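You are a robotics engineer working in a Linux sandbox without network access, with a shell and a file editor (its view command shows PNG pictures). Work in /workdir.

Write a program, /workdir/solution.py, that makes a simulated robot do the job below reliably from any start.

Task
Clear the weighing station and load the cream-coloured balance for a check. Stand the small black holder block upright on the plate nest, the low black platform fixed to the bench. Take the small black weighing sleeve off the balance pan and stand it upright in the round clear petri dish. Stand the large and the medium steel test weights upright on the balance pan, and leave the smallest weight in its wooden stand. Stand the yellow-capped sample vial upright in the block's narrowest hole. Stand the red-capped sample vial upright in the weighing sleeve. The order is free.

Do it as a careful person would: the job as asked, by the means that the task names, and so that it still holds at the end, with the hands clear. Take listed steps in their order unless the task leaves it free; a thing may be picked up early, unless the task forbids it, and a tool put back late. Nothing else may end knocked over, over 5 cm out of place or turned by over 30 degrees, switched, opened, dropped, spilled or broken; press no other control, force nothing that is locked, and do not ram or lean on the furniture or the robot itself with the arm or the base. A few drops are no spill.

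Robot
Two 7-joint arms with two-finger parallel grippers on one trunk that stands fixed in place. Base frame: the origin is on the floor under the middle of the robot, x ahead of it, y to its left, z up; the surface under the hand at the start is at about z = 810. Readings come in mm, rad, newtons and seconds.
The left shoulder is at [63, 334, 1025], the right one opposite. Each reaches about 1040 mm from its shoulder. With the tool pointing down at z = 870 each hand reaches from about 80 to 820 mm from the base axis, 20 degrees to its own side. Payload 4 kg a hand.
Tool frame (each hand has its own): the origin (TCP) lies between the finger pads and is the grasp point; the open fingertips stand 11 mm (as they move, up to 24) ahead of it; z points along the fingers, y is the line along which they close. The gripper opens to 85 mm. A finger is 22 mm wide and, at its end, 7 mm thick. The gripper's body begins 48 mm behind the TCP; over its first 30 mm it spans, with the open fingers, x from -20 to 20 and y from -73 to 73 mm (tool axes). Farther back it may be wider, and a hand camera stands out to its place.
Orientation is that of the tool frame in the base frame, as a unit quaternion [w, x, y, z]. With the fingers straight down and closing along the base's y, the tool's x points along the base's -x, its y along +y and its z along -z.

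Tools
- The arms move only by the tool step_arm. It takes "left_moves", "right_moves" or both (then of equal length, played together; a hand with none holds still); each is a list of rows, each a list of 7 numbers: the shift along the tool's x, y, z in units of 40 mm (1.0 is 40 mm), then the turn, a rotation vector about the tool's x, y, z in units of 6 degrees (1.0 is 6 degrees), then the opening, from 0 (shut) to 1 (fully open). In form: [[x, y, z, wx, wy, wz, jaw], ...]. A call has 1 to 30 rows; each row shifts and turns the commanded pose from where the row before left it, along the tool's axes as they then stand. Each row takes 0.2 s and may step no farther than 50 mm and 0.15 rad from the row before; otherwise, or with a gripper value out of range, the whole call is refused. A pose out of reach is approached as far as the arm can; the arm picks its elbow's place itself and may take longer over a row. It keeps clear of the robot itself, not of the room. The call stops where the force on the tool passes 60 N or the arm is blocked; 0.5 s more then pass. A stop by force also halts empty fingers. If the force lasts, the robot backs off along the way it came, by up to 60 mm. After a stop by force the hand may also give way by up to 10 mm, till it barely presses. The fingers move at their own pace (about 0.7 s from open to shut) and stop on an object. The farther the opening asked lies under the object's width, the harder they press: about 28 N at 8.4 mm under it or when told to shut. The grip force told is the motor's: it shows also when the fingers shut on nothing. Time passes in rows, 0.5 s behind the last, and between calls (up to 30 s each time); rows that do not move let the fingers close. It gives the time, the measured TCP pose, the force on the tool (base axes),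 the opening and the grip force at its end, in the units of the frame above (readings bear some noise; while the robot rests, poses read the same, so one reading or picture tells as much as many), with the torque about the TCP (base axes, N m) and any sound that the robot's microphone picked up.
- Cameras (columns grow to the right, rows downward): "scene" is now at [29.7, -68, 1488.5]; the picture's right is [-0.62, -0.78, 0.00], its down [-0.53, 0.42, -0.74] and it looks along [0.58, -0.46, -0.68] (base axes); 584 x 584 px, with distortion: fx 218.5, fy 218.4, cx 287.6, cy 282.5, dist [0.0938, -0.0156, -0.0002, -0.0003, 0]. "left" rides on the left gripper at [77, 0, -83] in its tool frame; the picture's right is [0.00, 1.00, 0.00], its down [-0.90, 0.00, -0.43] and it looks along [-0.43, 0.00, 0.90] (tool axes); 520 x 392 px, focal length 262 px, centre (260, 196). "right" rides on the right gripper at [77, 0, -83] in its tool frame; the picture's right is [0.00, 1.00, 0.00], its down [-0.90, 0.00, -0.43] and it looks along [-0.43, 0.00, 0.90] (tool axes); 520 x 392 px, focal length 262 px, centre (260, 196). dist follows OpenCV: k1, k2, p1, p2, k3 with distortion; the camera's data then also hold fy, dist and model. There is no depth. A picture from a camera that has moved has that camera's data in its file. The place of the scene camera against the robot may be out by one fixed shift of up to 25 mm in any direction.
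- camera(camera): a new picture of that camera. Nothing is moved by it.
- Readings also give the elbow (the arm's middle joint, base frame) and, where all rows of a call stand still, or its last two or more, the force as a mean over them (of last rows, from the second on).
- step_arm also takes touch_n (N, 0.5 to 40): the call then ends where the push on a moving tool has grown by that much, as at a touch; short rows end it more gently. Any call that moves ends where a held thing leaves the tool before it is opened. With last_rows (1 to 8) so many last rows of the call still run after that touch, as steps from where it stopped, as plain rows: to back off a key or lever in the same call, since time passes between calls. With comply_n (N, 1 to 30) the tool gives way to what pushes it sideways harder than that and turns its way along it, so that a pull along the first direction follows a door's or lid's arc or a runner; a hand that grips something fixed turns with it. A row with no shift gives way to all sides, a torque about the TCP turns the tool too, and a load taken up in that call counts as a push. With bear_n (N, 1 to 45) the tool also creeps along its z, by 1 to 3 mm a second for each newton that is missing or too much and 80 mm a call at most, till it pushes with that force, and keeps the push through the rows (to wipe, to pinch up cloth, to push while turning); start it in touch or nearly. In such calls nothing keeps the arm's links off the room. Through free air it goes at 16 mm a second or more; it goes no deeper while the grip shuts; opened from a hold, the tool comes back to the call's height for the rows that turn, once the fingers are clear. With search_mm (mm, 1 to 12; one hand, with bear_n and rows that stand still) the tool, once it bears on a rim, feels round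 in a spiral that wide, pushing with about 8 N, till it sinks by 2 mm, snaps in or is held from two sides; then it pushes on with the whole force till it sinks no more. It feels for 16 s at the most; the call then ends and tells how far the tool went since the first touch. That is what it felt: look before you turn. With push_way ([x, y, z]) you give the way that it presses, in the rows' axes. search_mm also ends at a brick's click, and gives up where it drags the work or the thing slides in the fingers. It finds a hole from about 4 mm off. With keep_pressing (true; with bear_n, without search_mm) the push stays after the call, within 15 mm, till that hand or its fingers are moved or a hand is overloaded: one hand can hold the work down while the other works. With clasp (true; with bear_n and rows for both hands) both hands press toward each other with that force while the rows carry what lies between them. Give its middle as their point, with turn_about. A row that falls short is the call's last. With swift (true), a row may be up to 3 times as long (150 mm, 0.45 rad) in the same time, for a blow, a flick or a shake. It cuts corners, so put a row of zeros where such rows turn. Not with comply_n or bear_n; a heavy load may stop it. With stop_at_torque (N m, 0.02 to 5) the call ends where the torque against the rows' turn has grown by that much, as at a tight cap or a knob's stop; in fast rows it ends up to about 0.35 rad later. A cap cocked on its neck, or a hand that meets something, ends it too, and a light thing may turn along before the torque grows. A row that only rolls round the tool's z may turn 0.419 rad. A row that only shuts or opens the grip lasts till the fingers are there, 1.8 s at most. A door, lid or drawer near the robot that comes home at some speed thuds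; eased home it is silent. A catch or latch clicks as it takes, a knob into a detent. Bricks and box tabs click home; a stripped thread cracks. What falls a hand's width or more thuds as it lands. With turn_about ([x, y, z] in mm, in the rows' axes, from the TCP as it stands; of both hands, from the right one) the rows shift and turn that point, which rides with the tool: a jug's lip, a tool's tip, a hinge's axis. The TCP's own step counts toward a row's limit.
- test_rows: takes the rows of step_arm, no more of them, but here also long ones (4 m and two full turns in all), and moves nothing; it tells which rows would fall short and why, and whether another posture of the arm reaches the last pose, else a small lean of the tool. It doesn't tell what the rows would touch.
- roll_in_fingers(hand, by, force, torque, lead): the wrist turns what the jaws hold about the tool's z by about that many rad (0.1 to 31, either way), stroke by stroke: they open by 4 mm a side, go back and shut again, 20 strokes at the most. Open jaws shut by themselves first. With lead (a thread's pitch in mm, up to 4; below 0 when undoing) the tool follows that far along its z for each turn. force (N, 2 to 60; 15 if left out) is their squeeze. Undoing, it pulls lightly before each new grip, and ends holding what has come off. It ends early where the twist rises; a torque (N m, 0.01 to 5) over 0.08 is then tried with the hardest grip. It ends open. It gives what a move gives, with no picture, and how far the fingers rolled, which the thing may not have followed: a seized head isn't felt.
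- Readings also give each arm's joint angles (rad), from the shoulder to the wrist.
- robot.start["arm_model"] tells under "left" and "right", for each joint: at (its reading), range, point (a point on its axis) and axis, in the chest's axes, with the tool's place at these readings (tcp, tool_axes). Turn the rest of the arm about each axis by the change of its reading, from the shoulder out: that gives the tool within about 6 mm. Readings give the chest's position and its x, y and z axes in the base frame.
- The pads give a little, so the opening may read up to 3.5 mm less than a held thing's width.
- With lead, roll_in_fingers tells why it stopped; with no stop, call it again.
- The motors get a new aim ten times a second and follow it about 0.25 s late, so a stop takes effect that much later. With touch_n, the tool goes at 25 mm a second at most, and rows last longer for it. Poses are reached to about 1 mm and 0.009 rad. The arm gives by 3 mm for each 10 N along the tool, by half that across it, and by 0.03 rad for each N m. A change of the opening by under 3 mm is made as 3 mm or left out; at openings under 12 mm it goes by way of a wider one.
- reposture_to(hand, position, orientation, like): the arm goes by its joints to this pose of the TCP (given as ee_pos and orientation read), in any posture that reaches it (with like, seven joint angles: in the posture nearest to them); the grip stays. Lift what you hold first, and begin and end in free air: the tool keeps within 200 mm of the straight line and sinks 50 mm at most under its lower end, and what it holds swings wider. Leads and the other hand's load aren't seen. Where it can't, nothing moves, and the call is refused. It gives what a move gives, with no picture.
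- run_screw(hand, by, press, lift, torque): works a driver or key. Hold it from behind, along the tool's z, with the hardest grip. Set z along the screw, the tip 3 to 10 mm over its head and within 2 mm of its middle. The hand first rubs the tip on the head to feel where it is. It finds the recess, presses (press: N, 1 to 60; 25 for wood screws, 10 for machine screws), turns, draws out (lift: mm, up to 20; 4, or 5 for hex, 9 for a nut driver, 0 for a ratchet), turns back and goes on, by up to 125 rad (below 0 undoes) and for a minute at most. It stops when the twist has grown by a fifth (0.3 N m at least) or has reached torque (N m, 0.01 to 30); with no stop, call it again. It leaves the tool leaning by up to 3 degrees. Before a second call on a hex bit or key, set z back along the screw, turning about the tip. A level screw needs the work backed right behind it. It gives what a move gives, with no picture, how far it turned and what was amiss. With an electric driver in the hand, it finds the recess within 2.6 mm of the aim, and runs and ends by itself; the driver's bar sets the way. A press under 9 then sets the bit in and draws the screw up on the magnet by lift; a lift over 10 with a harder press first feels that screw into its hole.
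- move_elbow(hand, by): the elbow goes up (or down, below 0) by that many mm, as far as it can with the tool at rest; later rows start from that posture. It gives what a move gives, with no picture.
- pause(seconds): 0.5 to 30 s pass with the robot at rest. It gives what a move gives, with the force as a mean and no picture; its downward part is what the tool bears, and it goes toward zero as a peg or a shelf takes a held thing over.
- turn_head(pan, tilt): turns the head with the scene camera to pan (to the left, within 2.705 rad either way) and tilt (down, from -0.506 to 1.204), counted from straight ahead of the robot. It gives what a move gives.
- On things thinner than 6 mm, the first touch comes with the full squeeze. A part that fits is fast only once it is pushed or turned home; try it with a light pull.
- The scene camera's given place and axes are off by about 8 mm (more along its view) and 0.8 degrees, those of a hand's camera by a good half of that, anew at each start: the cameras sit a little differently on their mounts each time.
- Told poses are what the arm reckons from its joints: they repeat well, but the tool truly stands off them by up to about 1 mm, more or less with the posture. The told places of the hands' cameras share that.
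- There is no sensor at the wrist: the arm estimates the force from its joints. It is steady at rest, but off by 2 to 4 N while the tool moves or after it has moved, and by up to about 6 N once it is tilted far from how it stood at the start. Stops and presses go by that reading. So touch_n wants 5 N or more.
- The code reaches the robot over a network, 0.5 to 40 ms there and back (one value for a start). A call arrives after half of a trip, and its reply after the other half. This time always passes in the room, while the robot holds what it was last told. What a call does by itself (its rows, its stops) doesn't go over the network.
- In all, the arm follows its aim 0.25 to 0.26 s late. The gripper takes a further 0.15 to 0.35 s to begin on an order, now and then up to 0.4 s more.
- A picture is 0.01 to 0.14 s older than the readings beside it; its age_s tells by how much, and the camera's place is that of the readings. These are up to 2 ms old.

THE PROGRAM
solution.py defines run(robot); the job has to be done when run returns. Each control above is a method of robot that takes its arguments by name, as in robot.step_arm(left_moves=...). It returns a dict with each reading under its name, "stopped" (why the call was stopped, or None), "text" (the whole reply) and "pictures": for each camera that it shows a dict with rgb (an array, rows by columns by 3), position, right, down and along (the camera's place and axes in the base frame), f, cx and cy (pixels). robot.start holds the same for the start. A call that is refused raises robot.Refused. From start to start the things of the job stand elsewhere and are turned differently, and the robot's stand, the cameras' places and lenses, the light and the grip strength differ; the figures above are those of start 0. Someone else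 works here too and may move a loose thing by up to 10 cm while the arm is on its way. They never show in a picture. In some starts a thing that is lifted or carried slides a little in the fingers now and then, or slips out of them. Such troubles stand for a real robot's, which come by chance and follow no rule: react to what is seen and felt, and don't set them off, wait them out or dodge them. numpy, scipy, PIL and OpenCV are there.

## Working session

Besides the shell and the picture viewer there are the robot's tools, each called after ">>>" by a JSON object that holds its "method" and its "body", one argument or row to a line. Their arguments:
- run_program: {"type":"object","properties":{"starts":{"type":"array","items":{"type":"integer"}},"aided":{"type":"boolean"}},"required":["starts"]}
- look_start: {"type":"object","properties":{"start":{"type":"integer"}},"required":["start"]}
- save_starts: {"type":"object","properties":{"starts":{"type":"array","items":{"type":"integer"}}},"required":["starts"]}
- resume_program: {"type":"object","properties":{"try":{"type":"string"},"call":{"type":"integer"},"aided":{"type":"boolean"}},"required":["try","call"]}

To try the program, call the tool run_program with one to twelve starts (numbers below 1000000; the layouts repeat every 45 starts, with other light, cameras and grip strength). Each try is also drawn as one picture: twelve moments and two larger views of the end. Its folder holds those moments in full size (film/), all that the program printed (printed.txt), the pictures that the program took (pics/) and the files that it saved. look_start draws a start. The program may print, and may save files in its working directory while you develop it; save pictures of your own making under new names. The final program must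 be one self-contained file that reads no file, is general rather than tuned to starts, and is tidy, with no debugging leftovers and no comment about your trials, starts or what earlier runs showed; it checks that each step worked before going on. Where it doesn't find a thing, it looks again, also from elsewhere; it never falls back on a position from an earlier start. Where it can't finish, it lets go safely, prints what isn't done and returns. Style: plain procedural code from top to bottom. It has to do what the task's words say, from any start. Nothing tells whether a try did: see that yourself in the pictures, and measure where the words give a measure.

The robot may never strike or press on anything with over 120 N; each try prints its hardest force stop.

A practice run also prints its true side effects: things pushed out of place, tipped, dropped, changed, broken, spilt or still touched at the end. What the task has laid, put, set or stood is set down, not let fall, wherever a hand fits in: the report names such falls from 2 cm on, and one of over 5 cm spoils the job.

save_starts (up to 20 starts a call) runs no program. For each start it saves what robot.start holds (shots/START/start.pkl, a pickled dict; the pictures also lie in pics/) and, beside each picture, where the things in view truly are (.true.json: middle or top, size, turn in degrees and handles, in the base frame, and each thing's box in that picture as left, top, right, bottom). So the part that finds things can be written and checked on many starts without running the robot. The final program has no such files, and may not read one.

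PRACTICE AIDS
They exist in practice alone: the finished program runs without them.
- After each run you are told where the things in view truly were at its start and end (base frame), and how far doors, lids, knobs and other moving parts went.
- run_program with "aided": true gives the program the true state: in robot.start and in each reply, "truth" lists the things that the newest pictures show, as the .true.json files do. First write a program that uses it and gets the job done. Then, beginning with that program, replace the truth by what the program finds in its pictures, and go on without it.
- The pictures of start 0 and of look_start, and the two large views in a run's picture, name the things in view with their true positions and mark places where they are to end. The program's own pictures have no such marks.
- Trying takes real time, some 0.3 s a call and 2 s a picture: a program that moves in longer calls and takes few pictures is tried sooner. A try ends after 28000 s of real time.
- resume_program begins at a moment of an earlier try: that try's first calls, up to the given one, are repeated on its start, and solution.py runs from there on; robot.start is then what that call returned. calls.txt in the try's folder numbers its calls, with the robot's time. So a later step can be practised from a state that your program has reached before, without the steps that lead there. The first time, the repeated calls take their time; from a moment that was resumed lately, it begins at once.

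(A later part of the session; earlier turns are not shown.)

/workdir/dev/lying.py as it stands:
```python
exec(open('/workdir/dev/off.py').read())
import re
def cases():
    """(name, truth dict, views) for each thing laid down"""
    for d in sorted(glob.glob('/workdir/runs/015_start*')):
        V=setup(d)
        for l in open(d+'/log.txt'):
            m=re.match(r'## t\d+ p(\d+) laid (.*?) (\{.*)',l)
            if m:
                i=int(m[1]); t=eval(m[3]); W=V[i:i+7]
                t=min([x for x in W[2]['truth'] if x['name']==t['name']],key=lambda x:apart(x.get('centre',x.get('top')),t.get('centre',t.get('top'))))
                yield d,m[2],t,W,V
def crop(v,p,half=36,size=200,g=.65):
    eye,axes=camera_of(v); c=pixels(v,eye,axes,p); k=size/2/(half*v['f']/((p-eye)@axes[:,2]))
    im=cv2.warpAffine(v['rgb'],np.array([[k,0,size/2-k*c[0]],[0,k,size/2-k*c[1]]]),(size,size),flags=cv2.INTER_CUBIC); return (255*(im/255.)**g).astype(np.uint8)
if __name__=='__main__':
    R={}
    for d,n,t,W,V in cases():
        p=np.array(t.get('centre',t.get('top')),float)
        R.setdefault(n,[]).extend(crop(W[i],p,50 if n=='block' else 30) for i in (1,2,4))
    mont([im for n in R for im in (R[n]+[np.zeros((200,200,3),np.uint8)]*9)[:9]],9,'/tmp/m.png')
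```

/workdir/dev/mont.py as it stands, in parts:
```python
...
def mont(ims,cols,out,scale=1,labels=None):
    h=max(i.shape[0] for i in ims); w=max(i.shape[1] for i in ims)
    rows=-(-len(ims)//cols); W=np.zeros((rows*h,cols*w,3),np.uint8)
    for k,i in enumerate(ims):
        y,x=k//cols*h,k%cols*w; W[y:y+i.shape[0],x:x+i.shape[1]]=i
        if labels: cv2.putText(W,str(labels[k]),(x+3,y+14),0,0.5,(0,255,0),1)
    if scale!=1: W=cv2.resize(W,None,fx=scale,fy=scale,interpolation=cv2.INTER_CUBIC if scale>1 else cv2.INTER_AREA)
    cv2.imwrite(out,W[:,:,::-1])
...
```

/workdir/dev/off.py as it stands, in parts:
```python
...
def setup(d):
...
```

>>> {"method": "run_program", "body": {
  "starts": [0,4,8,12,20,33],
  "aided": true
}}

```text
start 0: the program ran to its end; ended at 596 s after 378 calls; force stops 0; side effects: none; picture: runs/019_start0/film.png
truly, at the start (base frame, mm): vial holder block middle [845.0, -528.0, 836.0], turned 140.0 degrees; plate nest top [447.0, -716.0, 839.0], turned 0.0 degrees; weighing sleeve top [742.0, -253.0, 871.0], turned 0.0 degrees; petri dish top [672.0, -815.0, 814.0], turned 111.0 degrees; hundred gram test weight middle [365.0, -231.0, 829.0], turned -79.0 degrees; weighing pan top [742.0, -253.0, 868.0], turned 0.0 degrees; fifty gram test weight middle [419.0, -327.0, 825.0], turned -111.0 degrees; sample vial middle [408.0, -771.0, 833.0], turned -64.0 degrees; holder block narrow hole top [846.0, -546.0, 835.0], turned 140.0 degrees; sample vial middle [316.0, -227.0, 833.0], turned 104.0 degrees; vial cap middle [534.0, -193.0, 946.0], turned -114.0 degrees; vial cap middle [514.0, -193.0, 946.0], turned -89.0 degrees; vial cap middle [494.0, -193.0, 946.0], turned -58.0 degrees; vial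 cap middle [474.0, -193.0, 946.0], turned -53.0 degrees; vial cap middle [534.0, -213.0, 946.0], turned -136.0 degrees; glass vial middle [534.0, -193.0, 926.0], turned -114.0 degrees
truly, at the end (base frame, mm): vial holder block middle [450.0, -715.0, 865.0], turned -174.0 degrees; plate nest top [447.0, -716.0, 839.0], turned 0.0 degrees; weighing sleeve top [672.0, -815.0, 817.0], turned -41.0 degrees; petri dish top [672.0, -815.0, 814.0], turned 111.0 degrees; hundred gram test weight middle [725.0, -242.0, 887.0], turned -94.0 degrees; weighing pan top [742.0, -253.0, 867.0], turned 0.0 degrees; fifty gram test weight middle [761.0, -261.0, 882.0], turned -116.0 degrees; sample vial middle [464.0, -727.0, 887.0], turned -106.0 degrees; holder block narrow hole top [464.0, -727.0, 864.0], turned -174.0 degrees; emergency stop middle [135.0, -719.0, 899.0], slid to 0.0 (shut 0.0, open 6.0); clamp valve middle [132.0, -795.0, 862.0], turned to 0.0 degrees (shut 0.0, open 90.0); air pump switch middle [72.0, -795.0, 862.0], turned to 0.0 degrees (shut 0.0, open 90.0); sample vial middle [240.0, -915.0, 836.0], turned -12.0 degrees; shaker heat dial middle [7.0, -796.0, 862.0], turned to -60.0 degrees (shut -60.0, open 60.0); shaker run key middle [6.0, -717.0, 876.0], slid to -0.0 (shut 0.0, open 2.0); sample vial middle [280.0, -915.0, 836.0], turned 19.0 degrees
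truly, parts that move: rear clamp jaw slides from -1 (shut) to 3 (open) mm: -1.1 at the start, -1.1 to -1.1 on the way, -1.1 at the end; front clamp jaw slides from -1 (shut) to 3 (open) mm: -1.1 at the start, -1.1 to -1.1 on the way, -1.1 at the end; emergency stop slides from 0 (shut) to 6 (open) mm: 0 at the start, 0 to 0 on the way, 0 at the end; clamp valve turns from 0 (shut) to 90 (open) degrees: 0 at the start, 0 to 0 on the way, 0 at the end; air pump switch turns from 0 (shut) to 90 (open) degrees: 0 at the start, 0 to 0 on the way, 0 at the end; shaker heat dial turns from -60 (shut) to 60 (open) degrees: -60 at the start, -60 to -60 on the way, -60 at the end; shaker run key slides from 0 (shut) to 2 (open) mm: -0 at the start, -0 to -0 on the way, -0 at the end; balance calibrate key slides from 0 (shut) to 2 (open) mm: -0 at the start, -0 to -0 on the way, -0 at the end
Everything is in its place.
sim 596 s, cpu 47 s, 62 pictures, tries 0112111

start 4: the program ran to its end; ended at 1113 s after 629 calls; force stops 0; side effects: weight tipped; picture: runs/019_start4/film.png
truly, at the start (base frame, mm): vial holder block middle [892.0, 98.0, 836.0], turned 5.0 degrees; plate nest top [751.0, -261.0, 839.0], turned 45.0 degrees; weighing sleeve top [633.0, 275.0, 871.0], turned 45.0 degrees; petri dish top [746.0, -145.0, 814.0], turned -136.0 degrees; hundred gram test weight middle [486.0, -151.0, 829.0], turned 106.0 degrees; weighing pan top [633.0, 275.0, 868.0], turned 45.0 degrees; fifty gram test weight middle [429.0, -35.0, 825.0], turned -57.0 degrees; sample vial middle [682.0, -339.0, 833.0], turned -152.0 degrees; holder block narrow hole top [878.0, 111.0, 835.0], turned 5.0 degrees; sample vial middle [315.0, 102.0, 833.0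], turned -140.0 degrees; vial cap middle [429.0, 156.0, 946.0], turned -44.0 degrees; vial cap middle [443.0, 170.0, 946.0], turned -69.0 degrees; vial cap middle [415.0, 142.0, 946.0], turned -13.0 degrees; vial cap middle [458.0, 156.0, 946.0], turned -91.0 degrees; vial cap middle [401.0, 128.0, 946.0], turned -8.0 degrees; vial cap middle [472.0, 142.0, 946.0], turned -120.0 degrees
truly, at the end (base frame, mm): vial holder block middle [750.0, -258.0, 865.0], turned 75.0 degrees; plate nest top [751.0, -261.0, 839.0], turned 45.0 degrees; weighing sleeve top [737.0, -138.0, 817.0], turned -111.0 degrees; petri dish top [747.0, -145.0, 814.0], turned -136.0 degrees; hundred gram test weight middle [611.0, 273.0, 887.0], turned -4.0 degrees; weighing pan top [633.0, 275.0, 867.0], turned 45.0 degrees; fifty gram test weight middle [645.0, 279.0, 876.0], turned 127.0 degrees; sample vial middle [734.0, -267.0, 887.0], turned -176.0 degrees; holder block narrow hole top [734.0, -266.0, 864.0], turned 75.0 degrees; sample vial middle [738.0, -138.0, 840.0], turned -120.0 degrees; barrier belt middle [110.0, 748.0, 929.0], its own corners [[-191.0, 1040.0, 905.0], [412.0, 457.0, 905.0], [412.0, 457.0, 955.0], [-191.0, 1040.0, 955.0]], 8% lying open; barrier belt middle [331.0, 1016.0, 929.0], its own corners [[49.0, 1288.0, 905.0], [612.0, 745.0, 905.0], [612.0, 745.0, 955.0], [49.0, 1288.0, 955.0]], 8% lying open; mains switch middle [407.0, -720.0, 862.0], turned to 90.0 degrees (shut 0.0, open 90.0); shaker speed dial middle [450.0, -675.0, 862.0], turned to -60.0 degrees (shut -60.0, open 60.0)
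truly, parts that move: balance power key slides from 0 (shut) to 2 (open) mm: -0 at the start, -0 to -0 on the way, -0 at the end; balance tare key slides from 0 (shut) to 2 (open) mm: -0 at the start, -0 to -0 on the way, -0 at the end; rear clamp jaw slides from -1 (shut) to 3 (open) mm: -1.1 at the start, -1.1 to -1.1 on the way, -1.1 at the end; front clamp jaw slides from -1 (shut) to 3 (open) mm: -1.1 at the start, -1.1 to -1.1 on the way, -1.1 at the end; emergency stop slides from 0 (shut) to 6 (open) mm: 0 at the start, 0 to 0 on the way, 0 at the end; shaker run key slides from 0 (shut) to 2 (open) mm: -0 at the start, -0 to -0 on the way, -0 at the end; air pump switch turns from 0 (shut) to 90 (open) degrees: 0 at the start, 0 to 0 on the way, 0 at the end; shaker heat dial turns from -60 (shut) to 60 (open) degrees: -60 at the start, -60 to -60 on the way, -60 at the end
Everything is in its place.
sim 1113 s, cpu 55 s, 81 pictures, tries 0121212

start 8: the program ran to its end; ended at 899 s after 547 calls; force stops 0; side effects: none; picture: runs/019_start8/film.png
truly, at the start (base frame, mm): vial holder block middle [809.0, -618.0, 836.0], turned -90.0 degrees; plate nest top [446.0, -766.0, 839.0], turned 0.0 degrees; weighing sleeve top [766.0, -324.0, 871.0], turned -79.0 degrees; petri dish top [580.0, -769.0, 814.0], turned -113.0 degrees; hundred gram test weight middle [349.0, -256.0, 829.0], turned -101.0 degrees; weighing pan top [742.0, -303.0, 868.0], turned 0.0 degrees; fifty gram test weight middle [361.0, -202.0, 825.0], turned 27.0 degrees; sample vial middle [697.0, -765.0, 833.0], turned -132.0 degrees; holder block narrow hole top [822.0, -605.0, 835.0], turned -90.0 degrees; sample vial middle [482.0, -421.0,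 833.0], turned 145.0 degrees; vial cap middle [454.0, -303.0, 946.0], turned 52.0 degrees; vial cap middle [474.0, -303.0, 946.0], turned 152.0 degrees; glass vial middle [437.0, -649.0, 962.0], turned 30.0 degrees; vial cap middle [494.0, -303.0, 946.0], turned -162.0 degrees; vial cap middle [434.0, -283.0, 946.0], turned 145.0 degrees; vial cap middle [454.0, -283.0, 946.0], turned -90.0 degrees
truly, at the end (base frame, mm): vial holder block middle [452.0, -768.0, 865.0], turned -90.0 degrees; plate nest top [446.0, -766.0, 839.0], turned 0.0 degrees; weighing sleeve top [581.0, -771.0, 817.0], turned 8.0 degrees; petri dish top [580.0, -769.0, 814.0], turned -113.0 degrees; hundred gram test weight middle [723.0, -291.0, 887.0], turned -32.0 degrees; weighing pan top [742.0, -303.0, 867.0], turned 0.0 degrees; fifty gram test weight middle [760.0, -291.0, 882.0], turned 128.0 degrees; sample vial middle [466.0, -755.0, 887.0], turned -98.0 degrees; holder block narrow hole top [465.0, -756.0, 864.0], turned -90.0 degrees; sample vial middle [581.0, -771.0, 840.0], turned 66.0 degrees; emergency stop middle [135.0, -769.0, 899.0], slid to 0.0 (shut 0.0, open 6.0); clamp valve middle [132.0, -845.0, 862.0], turned to 0.0 degrees (shut 0.0, open 90.0); air pump switch middle [72.0, -845.0, 862.0], turned to 0.0 degrees (shut 0.0, open 90.0); shaker run key middle [6.0, -767.0, 876.0], slid to -0.0 (shut 0.0, open 2.0); glass vial middle [437.0, -649.0, 962.0], turned 30.0 degrees; shaker heat dial middle [7.0, -846.0, 862.0], turned to -60.0 degrees (shut -60.0, open 60.0)
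truly, parts that move: rear clamp jaw slides from -1 (shut) to 3 (open) mm: -1.1 at the start, -1.1 to -1.1 on the way, -1.1 at the end; front clamp jaw slides from -1 (shut) to 3 (open) mm: -1.1 at the start, -1.1 to -1.1 on the way, -1.1 at the end; emergency stop slides from 0 (shut) to 6 (open) mm: 0 at the start, 0 to 0 on the way, 0 at the end; clamp valve turns from 0 (shut) to 90 (open) degrees: 0 at the start, 0 to 0 on the way, 0 at the end; air pump switch turns from 0 (shut) to 90 (open) degrees: 0 at the start, 0 to 0 on the way, 0 at the end; shaker run key slides from 0 (shut) to 2 (open) mm: -0 at the start, -0 to -0 on the way, -0 at the end; shaker heat dial turns from -60 (shut) to 60 (open) degrees: -60 at the start, -60 to -60 on the way, -60 at the end; balance calibrate key slides from 0 (shut) to 2 (open) mm: -0 at the start, -0 to -0 on the way, -0 at the end
Everything is in its place.
sim 899 s, cpu 58 s, 88 pictures, tries 0122113

start 12: the program ran to its end; ended at 994 s after 580 calls; force stops 0; side effects: none; picture: runs/019_start12/film.png
truly, at the start (base frame, mm): vial holder block middle [865.0, 170.0, 836.0], turned -169.0 degrees; plate nest top [822.0, -261.0, 839.0], turned 45.0 degrees; weighing sleeve top [689.0, 252.0, 871.0], turned -8.0 degrees; petri dish top [901.0, -37.0, 814.0], turned -16.0 degrees; hundred gram test weight middle [426.0, -12.0, 829.0], turned 74.0 degrees; weighing pan top [704.0, 275.0, 868.0], turned 45.0 degrees; fifty gram test weight middle [609.0, -32.0, 825.0], turned 166.0 degrees; sample vial middle [950.0, -232.0, 833.0], turned -159.0 degrees; holder block narrow hole top [880.0, 159.0, 835.0], turned -169.0 degrees; sample vial middle [758.0, 117.0, 833.0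], turned -33.0 degrees; vial cap middle [471.0, 128.0, 946.0], turned -8.0 degrees; vial cap middle [486.0, 142.0, 946.0], turned -13.0 degrees; vial cap middle [457.0, 114.0, 946.0], turned -150.0 degrees; vial cap middle [500.0, 156.0, 946.0], turned -44.0 degrees; vial cap middle [443.0, 100.0, 946.0], turned 15.0 degrees; vial cap middle [514.0, 170.0, 946.0], turned -69.0 degrees
truly, at the end (base frame, mm): vial holder block middle [815.0, -257.0, 865.0], turned -125.0 degrees; plate nest top [822.0, -261.0, 839.0], turned 45.0 degrees; weighing sleeve top [897.0, -37.0, 817.0], turned -21.0 degrees; petri dish top [902.0, -37.0, 814.0], turned -16.0 degrees; hundred gram test weight middle [707.0, 299.0, 887.0], turned 54.0 degrees; weighing pan top [704.0, 275.0, 867.0], turned 45.0 degrees; fifty gram test weight middle [680.0, 273.0, 882.0], turned -77.0 degrees; sample vial middle [833.0, -255.0, 887.0], turned -149.0 degrees; holder block narrow hole top [834.0, -255.0, 864.0], turned -125.0 degrees; sample vial middle [897.0, -37.0, 840.0], turned -6.0 degrees; barrier belt middle [181.0, 748.0, 929.0], its own corners [[-121.0, 1040.0, 905.0], [482.0, 457.0, 905.0], [482.0, 457.0, 955.0], [-121.0, 1040.0, 955.0]], 8% lying open; barrier belt middle [401.0, 1016.0, 929.0], its own corners [[120.0, 1288.0, 905.0], [683.0, 745.0, 905.0], [683.0, 745.0, 955.0], [120.0, 1288.0, 955.0]], 8% lying open
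truly, parts that move: emergency stop slides from 0 (shut) to 6 (open) mm: 0 at the start, 0 to 0 on the way, 0 at the end; shaker run key slides from 0 (shut) to 2 (open) mm: -0 at the start, -0 to -0 on the way, -0 at the end; clamp valve turns from 0 (shut) to 90 (open) degrees: 0 at the start, 0 to 0 on the way, 0 at the end; air pump switch turns from 0 (shut) to 90 (open) degrees: 0 at the start, 0 to 0 on the way, 0 at the end; front clamp jaw slides from -1 (shut) to 3 (open) mm: -1.1 at the start, -1.1 to -1.1 on the way, -1.1 at the end; mains switch turns from 0 (shut) to 90 (open) degrees: 90 at the start, 90 to 90 on the way, 90 at the end; shaker speed dial turns from -60 (shut) to 60 (open) degrees: -60 at the start, -60 to -60 on the way, -60 at the end; shaker heat dial turns from -60 (shut) to 60 (open) degrees: -60 at the start, -60 to -60 on the way, -60 at the end
Everything is in its place.
sim 994 s, cpu 48 s, 76 pictures, tries 0123121

start 20: the program ran to its end; ended at 785 s after 490 calls; force stops 0; side effects: none; picture: runs/019_start20/film.png
truly, at the start (base frame, mm): vial holder block middle [501.0, -593.0, 836.0], turned -95.0 degrees; plate nest top [446.0, -716.0, 839.0], turned 0.0 degrees; weighing sleeve top [767.0, -234.0, 871.0], turned 155.0 degrees; petri dish top [648.0, -808.0, 814.0], turned 26.0 degrees; hundred gram test weight middle [580.0, -494.0, 829.0], turned 162.0 degrees; weighing pan top [742.0, -253.0, 868.0], turned 0.0 degrees; fifty gram test weight middle [492.0, -300.0, 825.0], turned 127.0 degrees; sample vial middle [662.0, -718.0, 833.0], turned 59.0 degrees; holder block narrow hole top [516.0, -582.0, 835.0], turned -95.0 degrees; sample vial middle [446.0, -315.0, 833.0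], turned 16.0 degrees; glass vial middle [437.0, -599.0, 962.0], turned 30.0 degrees; vial cap middle [434.0, -193.0, 946.0], turned -30.0 degrees; vial cap middle [454.0, -193.0, 946.0], turned 165.0 degrees; vial cap middle [434.0, -213.0, 946.0], turned -11.0 degrees; vial cap middle [474.0, -193.0, 946.0], turned -53.0 degrees; glass vial middle [434.0, -193.0, 926.0], turned -30.0 degrees
truly, at the end (base frame, mm): vial holder block middle [450.0, -716.0, 865.0], turned -135.0 degrees; plate nest top [446.0, -716.0, 839.0], turned 0.0 degrees; weighing sleeve top [647.0, -808.0, 817.0], turned -146.0 degrees; petri dish top [648.0, -808.0, 814.0], turned 26.0 degrees; hundred gram test weight middle [765.0, -243.0, 887.0], turned -173.0 degrees; weighing pan top [742.0, -253.0, 867.0], turned 0.0 degrees; fifty gram test weight middle [729.0, -242.0, 882.0], turned 70.0 degrees; sample vial middle [468.0, -717.0, 887.0], turned 106.0 degrees; holder block narrow hole top [468.0, -717.0, 864.0], turned -135.0 degrees; sample vial middle [648.0, -808.0, 840.0], turned -28.0 degrees; emergency stop middle [135.0, -719.0, 899.0], slid to 0.0 (shut 0.0, open 6.0); clamp valve middle [132.0, -795.0, 862.0], turned to 0.0 degrees (shut 0.0, open 90.0); air pump switch middle [72.0, -795.0, 862.0], turned to 0.0 degrees (shut 0.0, open 90.0); sample vial middle [240.0, -915.0, 836.0], turned -12.0 degrees; shaker heat dial middle [7.0, -796.0, 862.0], turned to -60.0 degrees (shut -60.0, open 60.0); shaker run key middle [6.0, -717.0, 876.0], slid to -0.0 (shut 0.0, open 2.0)
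truly, parts that move: rear clamp jaw slides from -1 (shut) to 3 (open) mm: -1.1 at the start, -1.1 to -1.1 on the way, -1.1 at the end; front clamp jaw slides from -1 (shut) to 3 (open) mm: -1.1 at the start, -1.1 to -1.1 on the way, -1.1 at the end; emergency stop slides from 0 (shut) to 6 (open) mm: 0 at the start, 0 to 0 on the way, 0 at the end; clamp valve turns from 0 (shut) to 90 (open) degrees: 0 at the start, 0 to 0 on the way, 0 at the end; air pump switch turns from 0 (shut) to 90 (open) degrees: 0 at the start, 0 to 0 on the way, 0 at the end; shaker heat dial turns from -60 (shut) to 60 (open) degrees: -60 at the start, -60 to -60 on the way, -60 at the end; shaker run key slides from 0 (shut) to 2 (open) mm: -0 at the start, -0 to -0 on the way, -0 at the end; balance power key slides from 0 (shut) to 2 (open) mm: -0 at the start, -0 to -0 on the way, -0 at the end
Everything is in its place.
sim 785 s, cpu 53 s, 80 pictures, tries 0122112

start 33: the program ran to its end; ended at 992 s after 622 calls; force stops 0; side effects: none; picture: runs/019_start33/film.png
truly, at the start (base frame, mm): vial holder block middle [737.0, -393.0, 836.0], turned 58.0 degrees; plate nest top [396.0, -716.0, 839.0], turned 0.0 degrees; weighing sleeve top [682.0, -233.0, 871.0], turned 169.0 degrees; petri dish top [671.0, -815.0, 814.0], turned -16.0 degrees; hundred gram test weight middle [357.0, -356.0, 829.0], turned -10.0 degrees; weighing pan top [692.0, -253.0, 868.0], turned 0.0 degrees; fifty gram test weight middle [256.0, -474.0, 825.0], turned -46.0 degrees; sample vial middle [524.0, -872.0, 833.0], turned 28.0 degrees; holder block narrow hole top [719.0, -396.0, 835.0], turned 58.0 degrees; sample vial middle [563.0, -349.0, 833.0],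 turned -90.0 degrees; glass vial middle [387.0, -599.0, 962.0], turned 30.0 degrees; rear clamp jaw middle [387.0, -577.0, 925.0], slid to -1.1 (shut -1.0, open 3.0); front clamp jaw middle [387.0, -620.0, 925.0], slid to -1.1 (shut -1.0, open 3.0); vial cap middle [464.0, -193.0, 946.0], turned -89.0 degrees; vial cap middle [444.0, -193.0, 946.0], turned -58.0 degrees; vial cap middle [484.0, -193.0, 946.0], turned -114.0 degrees
truly, at the end (base frame, mm): vial holder block middle [401.0, -716.0, 865.0], turned 51.0 degrees; plate nest top [396.0, -716.0, 839.0], turned 0.0 degrees; weighing sleeve top [671.0, -815.0, 817.0], turned 116.0 degrees; petri dish top [671.0, -815.0, 814.0], turned -16.0 degrees; hundred gram test weight middle [673.0, -240.0, 887.0], turned -156.0 degrees; weighing pan top [692.0, -253.0, 867.0], turned 0.0 degrees; fifty gram test weight middle [709.0, -261.0, 882.0], turned 18.0 degrees; sample vial middle [383.0, -718.0, 887.0], turned 76.0 degrees; holder block narrow hole top [383.0, -717.0, 864.0], turned 51.0 degrees; sample vial middle [671.0, -815.0, 840.0], turned -158.0 degrees; emergency stop middle [85.0, -719.0, 899.0], slid to 0.0 (shut 0.0, open 6.0); clamp valve middle [82.0, -795.0, 862.0], turned to 0.0 degrees (shut 0.0, open 90.0); air pump switch middle [22.0, -795.0, 862.0], turned to 0.0 degrees (shut 0.0, open 90.0); glass vial middle [387.0, -599.0, 962.0], turned 30.0 degrees; sample vial middle [190.0, -915.0, 836.0], turned -12.0 degrees; sample vial middle [230.0, -915.0, 836.0], turned 19.0 degrees
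truly, parts that move: rear clamp jaw slides from -1 (shut) to 3 (open) mm: -1.1 at the start, -1.1 to -1.1 on the way, -1.1 at the end; front clamp jaw slides from -1 (shut) to 3 (open) mm: -1.1 at the start, -1.1 to -1.1 on the way, -1.1 at the end; emergency stop slides from 0 (shut) to 6 (open) mm: 0 at the start, 0 to 0 on the way, 0 at the end; clamp valve turns from 0 (shut) to 90 (open) degrees: 0 at the start, 0 to 0 on the way, 0 at the end; air pump switch turns from 0 (shut) to 90 (open) degrees: 0 at the start, 0 to 0 on the way, 0 at the end; balance calibrate key slides from 0 (shut) to 2 (open) mm: -0 at the start, -0 to -0 on the way, -0 at the end; balance tare key slides from 0 (shut) to 2 (open) mm: -0 at the start, -0 to -0 on the way, -0 at the end; balance power key slides from 0 (shut) to 2 (open) mm: -0 at the start, -0 to -0 on the way, -0 at the end
Everything is in its place.
sim 992 s, cpu 73 s, 105 pictures, tries 0221117
```

```bash
cd /workdir; grep '^##' runs/019_start4/log.txt | grep -E 'medium|laid|FAIL|NO ROUTE|check' | cut -c1-200 | tail -45; echo; grep '^##' runs/019_start33/log.txt | grep -E 'sleeve|laid|FAIL|NO ROUTE|check|pick_up' | grep -v 'r 3' | cut -c1-200 | head -80
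```

```text
## t77 p18   measure medium weight views 12 r 3 sure 2.20 bench [-71.5,383.1,810.0] shift [-1.6,-1.0] err[-0.5,-1.3] 
## t77 p18   measure medium weight views 12 r 3 sure 1.33 bench [389.6,574.2,810.0] shift [-0.6,-2.8] err[192.5,459.0] 
## t77 p18   measure medium weight views 12 r 3 sure 1.14 bench [423.2,-4.4,810.0] shift [-1.5,-3.0] err[623.6,71.7] 
## t77 p18   measure medium weight views 12 r 3 sure 0.99 bench [426.9,-30.6,810.0] shift [1.6,-1.0] err[644.7,55.7] 
## t77 p18   measure medium weight views 12 r 3 sure 0.91 bench [294.0,473.7,868.0] shift [-0.8,-3.4] err[195.4,320.4] 
## t77 p18 < identify medium weight True
## t146 p21   measure medium weight views 1 r 7 sure 1.61 bench [-70.4,382.8,810.0] shift [1.0,0.5] err[0.5,-0.8] 
## t146 p21   measure medium weight views 1 r 7 sure 1.61 bench [-70.4,382.8,810.0] shift [0.0,0.0] err[0.5,-0.8] 
## t148 p22   measure medium weight views 1 r 7 sure 1.50 bench [-69.9,383.0,810.0] shift [0.2,0.5] err[0.7,-0.3] 
## t148 p22   measure medium weight views 2 r 7 sure 1.71 bench [-70.2,382.7,810.0] shift [0.0,-0.4] err[0.7,-0.6] 
## t184 p23 laid medium weight {'name': 'fifty gram test weight', 'centre': [572.0, -202.0, 819.0], 'size': [18.0, 18.0, 30.0], 'yaw': 101.0, 'tilt': 90, 'foot_top_z': [810.0, 829.0]}
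## t184 p23 > forget medium weight
## t184 p23 > search_around [-86.2,164.4,825.0] ['medium weight']
## t201 p25   measure medium weight views 2 r 3 sure 1.31 bench [-79.9,162.0,810.0] shift [0.1,-0.2] err[6.1,2.8] tilt 90 
## t201 p25   measure medium weight views 2 r 3 sure 1.21 bench [-17.3,154.2,810.0] shift [-0.9,2.2] err[56.1,41.2] tilt 90 
## t201 p25   measure medium weight views 2 r 3 sure 1.15 bench [-25.4,123.1,810.0] shift [3.2,-1.5] err[72.2,13.5] tilt 90 
## t201 p25   measure medium weight views 2 r 3 sure 1.03 bench [-26.6,94.2,810.0] shift [1.8,-1.9] err[91.8,-7.9] tilt 90 
## t201 p25   measure medium weight views 2 r 3 sure 1.00 bench [-26.4,109.9,810.0] shift [2.9,0.4] err[80.9,3.4] tilt 90 
## t201 p25   measure lying medium weight views 2 r 3 sure 0.97 bench [19.4,93.7,810.0] shift [-1.2,2.1] err[124.8,24.1] tilt 90 
## t201 p25   measure lying medium weight views 2 r 3 sure 1.06 bench [19.0,76.3,810.0] shift [-1.2,-2.5] err[136.7,11.5] tilt 90 
## t201 p25   measure lying medium weight views 2 r 3 sure 0.98 bench [23.7,80.1,810.0] shift [-0.6,-0.5] err[137.4,17.5] tilt 90 
## t201 p25   measure lying medium weight views 2 r 3 sure 0.92 bench [34.3,241.3,810.0] shift [1.5,1.5] err[31.5,139.5] tilt 90 
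## t225 p27   measure medium weight views 2 r 7 sure 1.34 bench [-80.3,159.6,810.0] shift [1.5,-2.0] err[7.6,0.8] tilt 90 
## t225 p27 < identify medium weight True
## t277 p30 laid large weight {'name': 'hundred gram test weight', 'centre': [770.0, 152.0, 821.0], 'size': [22.0, 22.0, 39.0], 'yaw': 127.0, 'tilt': 90, 'foot_top_z': [808.0, 834.0]}
## t359 p37 laid sleeve {'name': 'weighing sleeve', 'top': [914.0, -144.0, 822.0], 'size': [16.0, 16.0], 'yaw': 65.0}
## t519 p47 > carry medium weight left pick [572.5,-199.3,841.7,-15.6,38.0] place [646.0,279.4,899.7,35.5,38.0] cost 0.35 final True gap 32.00
## t545 p48   measure medium weight views 1 r 7 sure 1.26 bench [-80.9,160.5,810.0] shift [-1.1,0.2] err[6.5,1.0] tilt 90 
## t545 p48   measure medium weight views 1 r 7 sure 1.29 bench [-86.5,164.5,810.0] shift [-6.8,-1.1] err[-0.2,-0.1] tilt 90 
## t548 p49   measure medium weight views 1 r 7 sure 1.42 bench [-80.8,159.9,810.0] shift [7.2,0.8] err[7.0,0.6] tilt 90 
## t548 p49   measure medium weight views 2 r 7 sure 1.46 bench [-80.9,160.4,810.0] shift [-0.4,0.2] err[6.6,0.9] tilt 90 
## t579 p50   measure medium weight views 1 r 7 sure 1.45 bench [305.3,455.0,868.0] shift [-6.5,-3.6] err[0.5,1.0] tilt 90 
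## t579 p50 < set_down medium weight held False 31.90
## t1051 p74 > check_work
## t1102 p80   measure medium weight views 2 r 7 sure 1.18 bench [303.9,460.3,868.0] shift [-4.8,2.8] err[-4.2,3.8] tilt 90 

## t156 p22   measure sleeve views 2 r 7 sure 1.82 bench [284.5,481.7,868.0] shift [-0.5,0.0] err[-0.1,0.5] 
## t156 p22 < identify sleeve True
## t171 p23   measure sleeve views 1 r 7 sure 1.40 bench [284.1,481.8,868.0] shift [-0.4,0.1] err[-0.5,0.6] 
## t171 p23   measure sleeve views 1 r 7 sure 1.40 bench [284.1,481.8,868.0] shift [0.0,0.0] err[-0.5,0.6] 
## t174 p24   measure sleeve views 1 r 7 sure 1.64 bench [284.9,481.0,868.0] shift [0.8,-0.8] err[0.3,-0.2] 
## t174 p24   measure sleeve views 2 r 7 sure 1.61 bench [284.8,481.3,868.0] shift [-0.1,0.2] err[0.2,0.1] 
## t180 p24 < pick_up True 19.90
## t204 p25 laid sleeve {'name': 'weighing sleeve', 'top': [651.0, -449.0, 822.0], 'size': [16.0, 16.0], 'yaw': -28.0}
## t204 p25 > forget sleeve
## t204 p25 > search_around [253.0,265.3,825.0] ['sleeve']
## t222 p29   measure lying sleeve views 2 r 7 sure 1.67 bench [250.3,259.3,810.0] shift [-0.2,0.0] err[-2.8,-6.0] 
## t222 p29 < identify sleeve True
## t240 p31 < pick_up True 14.50
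## t265 p32 laid red vial {'name': 'sample vial', 'centre': [649.0, -690.0, 817.0], 'size': [15.0, 15.0, 46.0], 'yaw': 127.0, 'tilt': 90, 'foot_top_z': [809.0, 825.0]}
## t313 p38 < pick_up True 14.50
## t347 p39 > carry sleeve right pick [639.6,-471.6,837.1,-117.4,-46.0] place [735.1,-500.6,839.7,26.6,44.0] cost 4.07 final False gap 28.50
## t368 p41 < pick_up True 0.00
## t371 p41 > search_around [241.2,242.4,825.0] ['sleeve']
## t390 p45   measure lying sleeve views 2 r 7 sure 1.56 bench [256.7,252.5,810.0] shift [-0.1,0.4] err[3.7,-6.8] 
## t390 p45 < identify sleeve True
## t390 p45 > carry sleeve right pick [661.2,-473.1,838.9,-60.0,-22.0] place [691.3,-509.1,834.0,65.6,68.0] cost 5.51 final False gap 28.50
## t403 p47 > forget sleeve
## t403 p47 < pick_up False 28.80
## t403 p47 > search_around [256.7,252.5,825.0] ['sleeve']
## t420 p51   measure lying sleeve views 2 r 7 sure 1.54 bench [257.1,252.8,810.0] shift [0.1,0.2] err[4.1,-6.5] 
## t420 p51 < identify sleeve True
## t420 p51 > carry sleeve right pick [661.5,-472.9,838.9,-60.4,-22.0] place [691.3,-509.1,834.0,65.6,68.0] cost 7.49 final False gap 28.50
## t433 p53 > forget sleeve
## t433 p53 < pick_up False 28.30
## t433 p53 > search_around [257.1,252.8,825.0] ['sleeve']
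## t450 p57   measure lying sleeve views 2 r 7 sure 1.63 bench [256.9,252.8,810.0] shift [0.1,0.1] err[4.0,-6.5] 
## t450 p57 < identify sleeve True
## t450 p57 > carry sleeve right pick [649.0,-451.1,838.8,-60.4,30.0] place [641.3,-484.4,838.8,-55.6,30.0] cost 8.97 final False gap 28.50
## t469 p59 < pick_up True 24.80
## t492 p60 > forget sleeve
## t492 p60 < set_down sleeve held False 27.90
## t492 p60 > search_around [250.0,220.0,825.0] ['sleeve']
## t508 p64   measure lying sleeve views 2 r 7 sure 1.70 bench [250.7,219.2,810.0] shift [-0.1,0.0] err[4.8,-6.0] 
## t508 p64 < identify sleeve True
## t508 p64 > carry sleeve right pick [642.3,-485.0,838.8,-57.0,30.0] place [689.5,-485.8,838.8,-44.4,30.0] cost 8.99 final False gap 28.50
## t524 p66 < pick_up True 24.80
## t537 p66 TRAVEL FAILED right [689.3,-485.6,867.3,-44.4,30.0] [694.2,-487.1,890.4,-44.7,31.5]
## t537 p66 < set_down sleeve held True 24.40
## t563 p67 > forget sleeve
## t563 p67 < set_down sleeve held False 27.90
## t563 p67 > search_around [250.0,220.0,825.0] ['sleeve']
## t579 p71   measure lying sleeve views 2 r 7 sure 1.72 bench [250.1,220.0,810.0] shift [-0.2,-0.1] err[7.2,3.7] 
## t579 p71 < identify sleeve True
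## t579 p71 > carry sleeve right pick [660.1,-489.0,838.9,24.0,-22.0] place [738.3,-557.1,834.0,52.7,68.0] cost 6.69 final False gap 28.50
## t595 p73 < pick_up True 19.90
## t621 p74   measure sleeve views 1 r 7 sure 1.53 bench [350.4,171.4,810.0] shift [0.4,1.4] err[-0.4,0.3] 
## t621 p74 < set_down sleeve held False 28.30
## t628 p75 < pick_up False 65.10
## t678 p79 < pick_up True 18.10
## t740 p82 < pick_up True 21.60
## t780 p85 < pick_up True 46.00
## t816 p88 < pick_up True 14.50
## t856 p90 > carry sleeve right pick [742.6,-543.0,843.3,2.8,30.0] place [667.5,-812.8,847.3,-38.5,30.0] cost 0.05 final True gap 33.50
## t862 p91   measure sleeve views 1 r 7 sure 1.33 bench [351.6,171.2,810.0] shift [1.2,-0.1] err[0.9,0.2] 
## t862 p91   measure sleeve views 1 r 7 sure 1.33 bench [351.6,171.2,810.0] shift [0.0,0.0] err[0.9,0.2] 
## t865 p92   measure sleeve views 1 r 7 sure 1.59 bench [351.5,171.0,810.0] shift [-0.1,-0.2] err[0.7,-0.0] 
## t865 p92   measure sleeve views 2 r 7 sure 1.64 bench [351.6,171.1,810.0] shift [0.1,0.1] err[0.9,0.1] 
## t871 p92 < pick_up True 19.90
## t896 p94   measure sleeve views 1 r 7 sure 1.63 bench [272.9,-100.9,814.0] shift [0.0,0.0] err[0.8,-0.2] 
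## t896 p94 < set_down sleeve held False 33.60
## t910 p96 < pick_up True 14.70
## t914 p97   measure sleeve views 1 r 7 sure 1.59 bench [273.0,-101.3,814.0] shift [0.1,-0.4] err[0.9,-0.5] 
## t952 p98 > check_work
## t960 p100   measure filled sleeve views 2 r 7 sure 1.39 bench [276.9,-101.6,814.0] shift [3.9,-0.2] err[4.8,-0.8] 
```

```bash
cd /workdir; awk '/t347 p39 > carry sleeve/,/t433 p53 < pick_up/' runs/019_start33/log.txt | grep -vE '^(left|right)_|measure' | sed 's/q \[[^]]*\]//' | cut -c1-170 | grep -vE '1[12][0-9][0-9]\.[0-9]\] F' | head -50;  awk '/t524 p66 < pick_up/,/t537 p66 < set_down/' runs/019_start33/log.txt | grep -vE '^(left|right)_|measure' | cut -c1-170; cat > /tmp/t.py <<'E'
exec(open('/workdir/dev/lying.py').read().split("if __name__")[0])
V=setup('/workdir/runs/019_start4'); ims=[crop(V[i],np.array([572,-202,819.]),40,250) for i in (24,25,26,27,48,49)]+[crop(V[i],np.array([645,279,876.]),40,250) for i in (50,79,80)]
V=setup('/workdir/runs/019_start33'); ims+=[crop(V[i],np.array([650,-455,822.]),50,250) for i in (28,29,40,41,44,45,46,47,58)]
mont(ims,6,'/tmp/m.png')
E
python3 /tmp/t.py
```

```text
## t347 p39 > carry sleeve right pick [639.6,-471.6,837.1,-117.4,-46.0] place [735.1,-500.6,839.7,26.6,44.0] cost 4.07 final False gap 28.50
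195 step r 4 t349.0 [680.3,-697.4,890.3] F [-3.0,-1.6,-0.3] gap 27.9 0.1   
196 step r 1 t349.8 [680.1,-696.9,901.2] F [-2.0,1.0,-0.2] gap 27.9 0.0   
197 step r 30 t357.1 [661.7,-449.5,914.6] F [-0.4,-0.2,2.5] gap 27.9 0.2   
198 step r 2 t358.0 [659.9,-432.5,914.8] F [-1.6,-0.4,1.7] gap 27.9 0.0   
201 step r 5 t360.6 [639.9,-471.7,869.1] F [-1.8,0.0,1.6] gap 27.9 0.1   
204 step r 2 t362.5 [639.6,-470.9,869.5] F [-0.5,-0.2,1.7] gap 27.9 0.0   
205 step r 10 t365.0 [639.7,-471.3,836.9] F [-1.5,-0.1,1.6] gap 27.9 0.1   
206 step r 4 t366.7 [639.8,-471.4,837.1] F [-1.6,-0.3,2.2] gap 20.4 43.8   
## t368 p41 < pick_up True 0.00
209 step r 4 t369.8 [639.6,-471.5,852.3] F [-2.2,0.4,0.7] gap 0.0 33.6   
210 step r 4 t371.1 [639.2,-471.9,892.7] F [-3.3,0.0,0.6] gap 0.0 33.4   
## t371 p41 > search_around [241.2,242.4,825.0] ['sleeve']
211 step r 1 t371.9 [639.1,-471.5,900.8] F [-2.4,-0.1,0.7] gap 0.0 33.5   
212 step r 25 t377.5 [589.0,-460.4,978.6] F [1.8,0.3,0.5] gap 0.0 33.1   
213 step r 4 t379.6 [589.3,-460.5,978.8] F [1.2,0.1,0.0] gap 85.3 0.0   
216 step r 4 t382.0 [649.6,-473.6,986.5] F [0.0,-0.9,0.7] gap 85.3 0.0   
219 step r 4 t385.9 [606.3,-452.0,928.7] F [-2.2,-1.4,0.1] gap 85.3 0.1   
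222 step r 4 t388.5 [650.1,-461.2,939.3] F [-0.5,1.1,-0.4] gap 85.3 0.1   
## t390 p45 < identify sleeve True
## t390 p45 > carry sleeve right pick [661.2,-473.1,838.9,-60.0,-22.0] place [691.3,-509.1,834.0,65.6,68.0] cost 5.51 final False gap 28.50
225 step r 4 t392.3 [650.1,-461.1,939.6] F [-0.4,1.1,-0.3] gap 28.8 0.0   
226 step r 10 t395.0 [639.0,-434.5,915.8] F [-0.2,-2.7,0.8] gap 28.8 0.0   
229 step r 5 t397.7 [661.4,-473.0,871.1] F [-0.8,-0.6,2.8] gap 28.8 0.1   
232 step r 2 t399.7 [661.4,-473.0,871.2] F [-0.6,-1.2,3.0] gap 28.8 0.0   
233 step r 10 t402.0 [661.4,-473.3,853.7] F [0.4,0.5,2.4] gap 28.8 0.1  stopped in row 9 (right hand): the force on the tool changed by as much as was asked; the commande
234 step r 4 t403.4 [661.2,-473.0,885.6] F [-0.9,-1.4,-0.6] gap 28.8 0.0   
## t403 p47 > forget sleeve
## t403 p47 < pick_up False 28.80
## t403 p47 > search_around [256.7,252.5,825.0] ['sleeve']
235 step r 1 t404.3 [661.0,-472.8,900.7] F [0.6,-1.8,0.8] gap 28.8 0.1   
236 step r 14 t407.6 [605.1,-450.7,978.5] F [-0.5,-0.6,0.5] gap 28.8 0.0   
237 step r 4 t409.5 [605.1,-450.9,978.5] F [-0.4,-0.7,0.7] gap 85.3 0.0   
240 step r 4 t412.0 [665.6,-464.3,986.8] F [-0.1,-1.1,0.7] gap 85.3 0.2   
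243 step r 4 t416.1 [606.2,-451.2,927.8] F [0.7,-1.4,0.6] gap 85.3 0.0   
246 step r 4 t418.6 [650.1,-460.9,939.9] F [0.6,0.9,1.0] gap 85.3 0.1   
## t420 p51 < identify sleeve True
## t420 p51 > carry sleeve right pick [661.5,-472.9,838.9,-60.4,-22.0] place [691.3,-509.1,834.0,65.6,68.0] cost 7.49 final False gap 28.50
249 step r 4 t422.5 [650.4,-460.7,939.5] F [-0.1,0.8,1.0] gap 28.3 0.0   
250 step r 10 t425.1 [639.7,-434.2,916.7] F [-0.5,-1.0,0.7] gap 28.3 0.0   
253 step r 5 t427.6 [660.8,-471.7,870.9] F [-0.7,0.4,1.1] gap 28.3 0.0   
256 step r 2 t429.6 [661.8,-473.4,871.3] F [0.2,-0.9,1.7] gap 28.3 0.0   
257 step r 10 t431.9 [662.7,-473.4,853.2] F [-0.4,-1.2,4.2] gap 28.3 0.0  stopped in row 9 (right hand): the force on the tool changed by as much as was asked; the comman
258 step r 4 t433.2 [661.9,-473.6,885.5] F [1.0,-0.6,-0.3] gap 28.3 0.0   
## t433 p53 > forget sleeve
## t433 p53 < pick_up False 28.30
## t524 p66 < pick_up True 24.80
326 step r 2 t525.2 [642.5,-484.5,906.1] F [0.2,-1.7,-1.8] gap 24.8 43.7 q [0.0,0.6,0.1,1.6,0.6,0.7,-1.3]  
327 step r 2 t526.1 [690.0,-485.9,907.3] F [-0.1,-2.7,-0.7] gap 24.8 44.3 q [-0.1,0.7,0.0,1.5,0.5,0.6,-1.1]  
328 step r 2 t527.0 [693.7,-486.5,890.6] F [-3.3,-3.4,26.8] gap 24.8 44.0 q [-0.0,0.7,0.1,1.5,0.6,0.5,-1.1]  
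329 step r 1 t527.8 [690.9,-485.0,891.2] F [1.4,-1.6,2.9] gap 24.8 43.8 q [-0.1,0.7,0.0,1.5,0.6,0.6,-1.1]  
330 step r 4 t529.1 [689.8,-485.3,929.0] F [0.7,-0.7,-0.5] gap 24.8 44.0 q [-0.1,0.6,0.0,1.5,0.5,0.7,-1.0]  
331 step r 9 t531.7 [544.7,-450.5,1200.0] F [0.3,0.1,2.7] gap 24.8 43.9 q [-0.4,0.4,-0.4,0.9,0.1,1.7,-0.1]  
## t532 p66 > straighten_arm right
332 repo r 0 t533.4 [544.8,-450.5,1199.5] F [0.8,-0.7,-0.4] gap 24.8 43.9 q [-0.2,0.3,0.0,1.0,0.0,1.7,0.0]  
333 step r 9 t535.8 [690.1,-485.8,914.0] F [-0.2,-0.2,-0.6] gap 24.8 44.0 q [0.1,0.7,0.3,1.5,0.2,0.6,-0.8]  
334 step r 2 t536.7 [694.2,-487.1,890.4] F [-3.6,-1.8,29.2] gap 24.4 42.9 q [0.1,0.7,0.3,1.5,0.2,0.5,-0.9]  
## t537 p66 TRAVEL FAILED right [689.3,-485.6,867.3,-44.4,30.0] [694.2,-487.1,890.4,-44.7,31.5]
## t537 p66 < set_down sleeve held True 24.40
```

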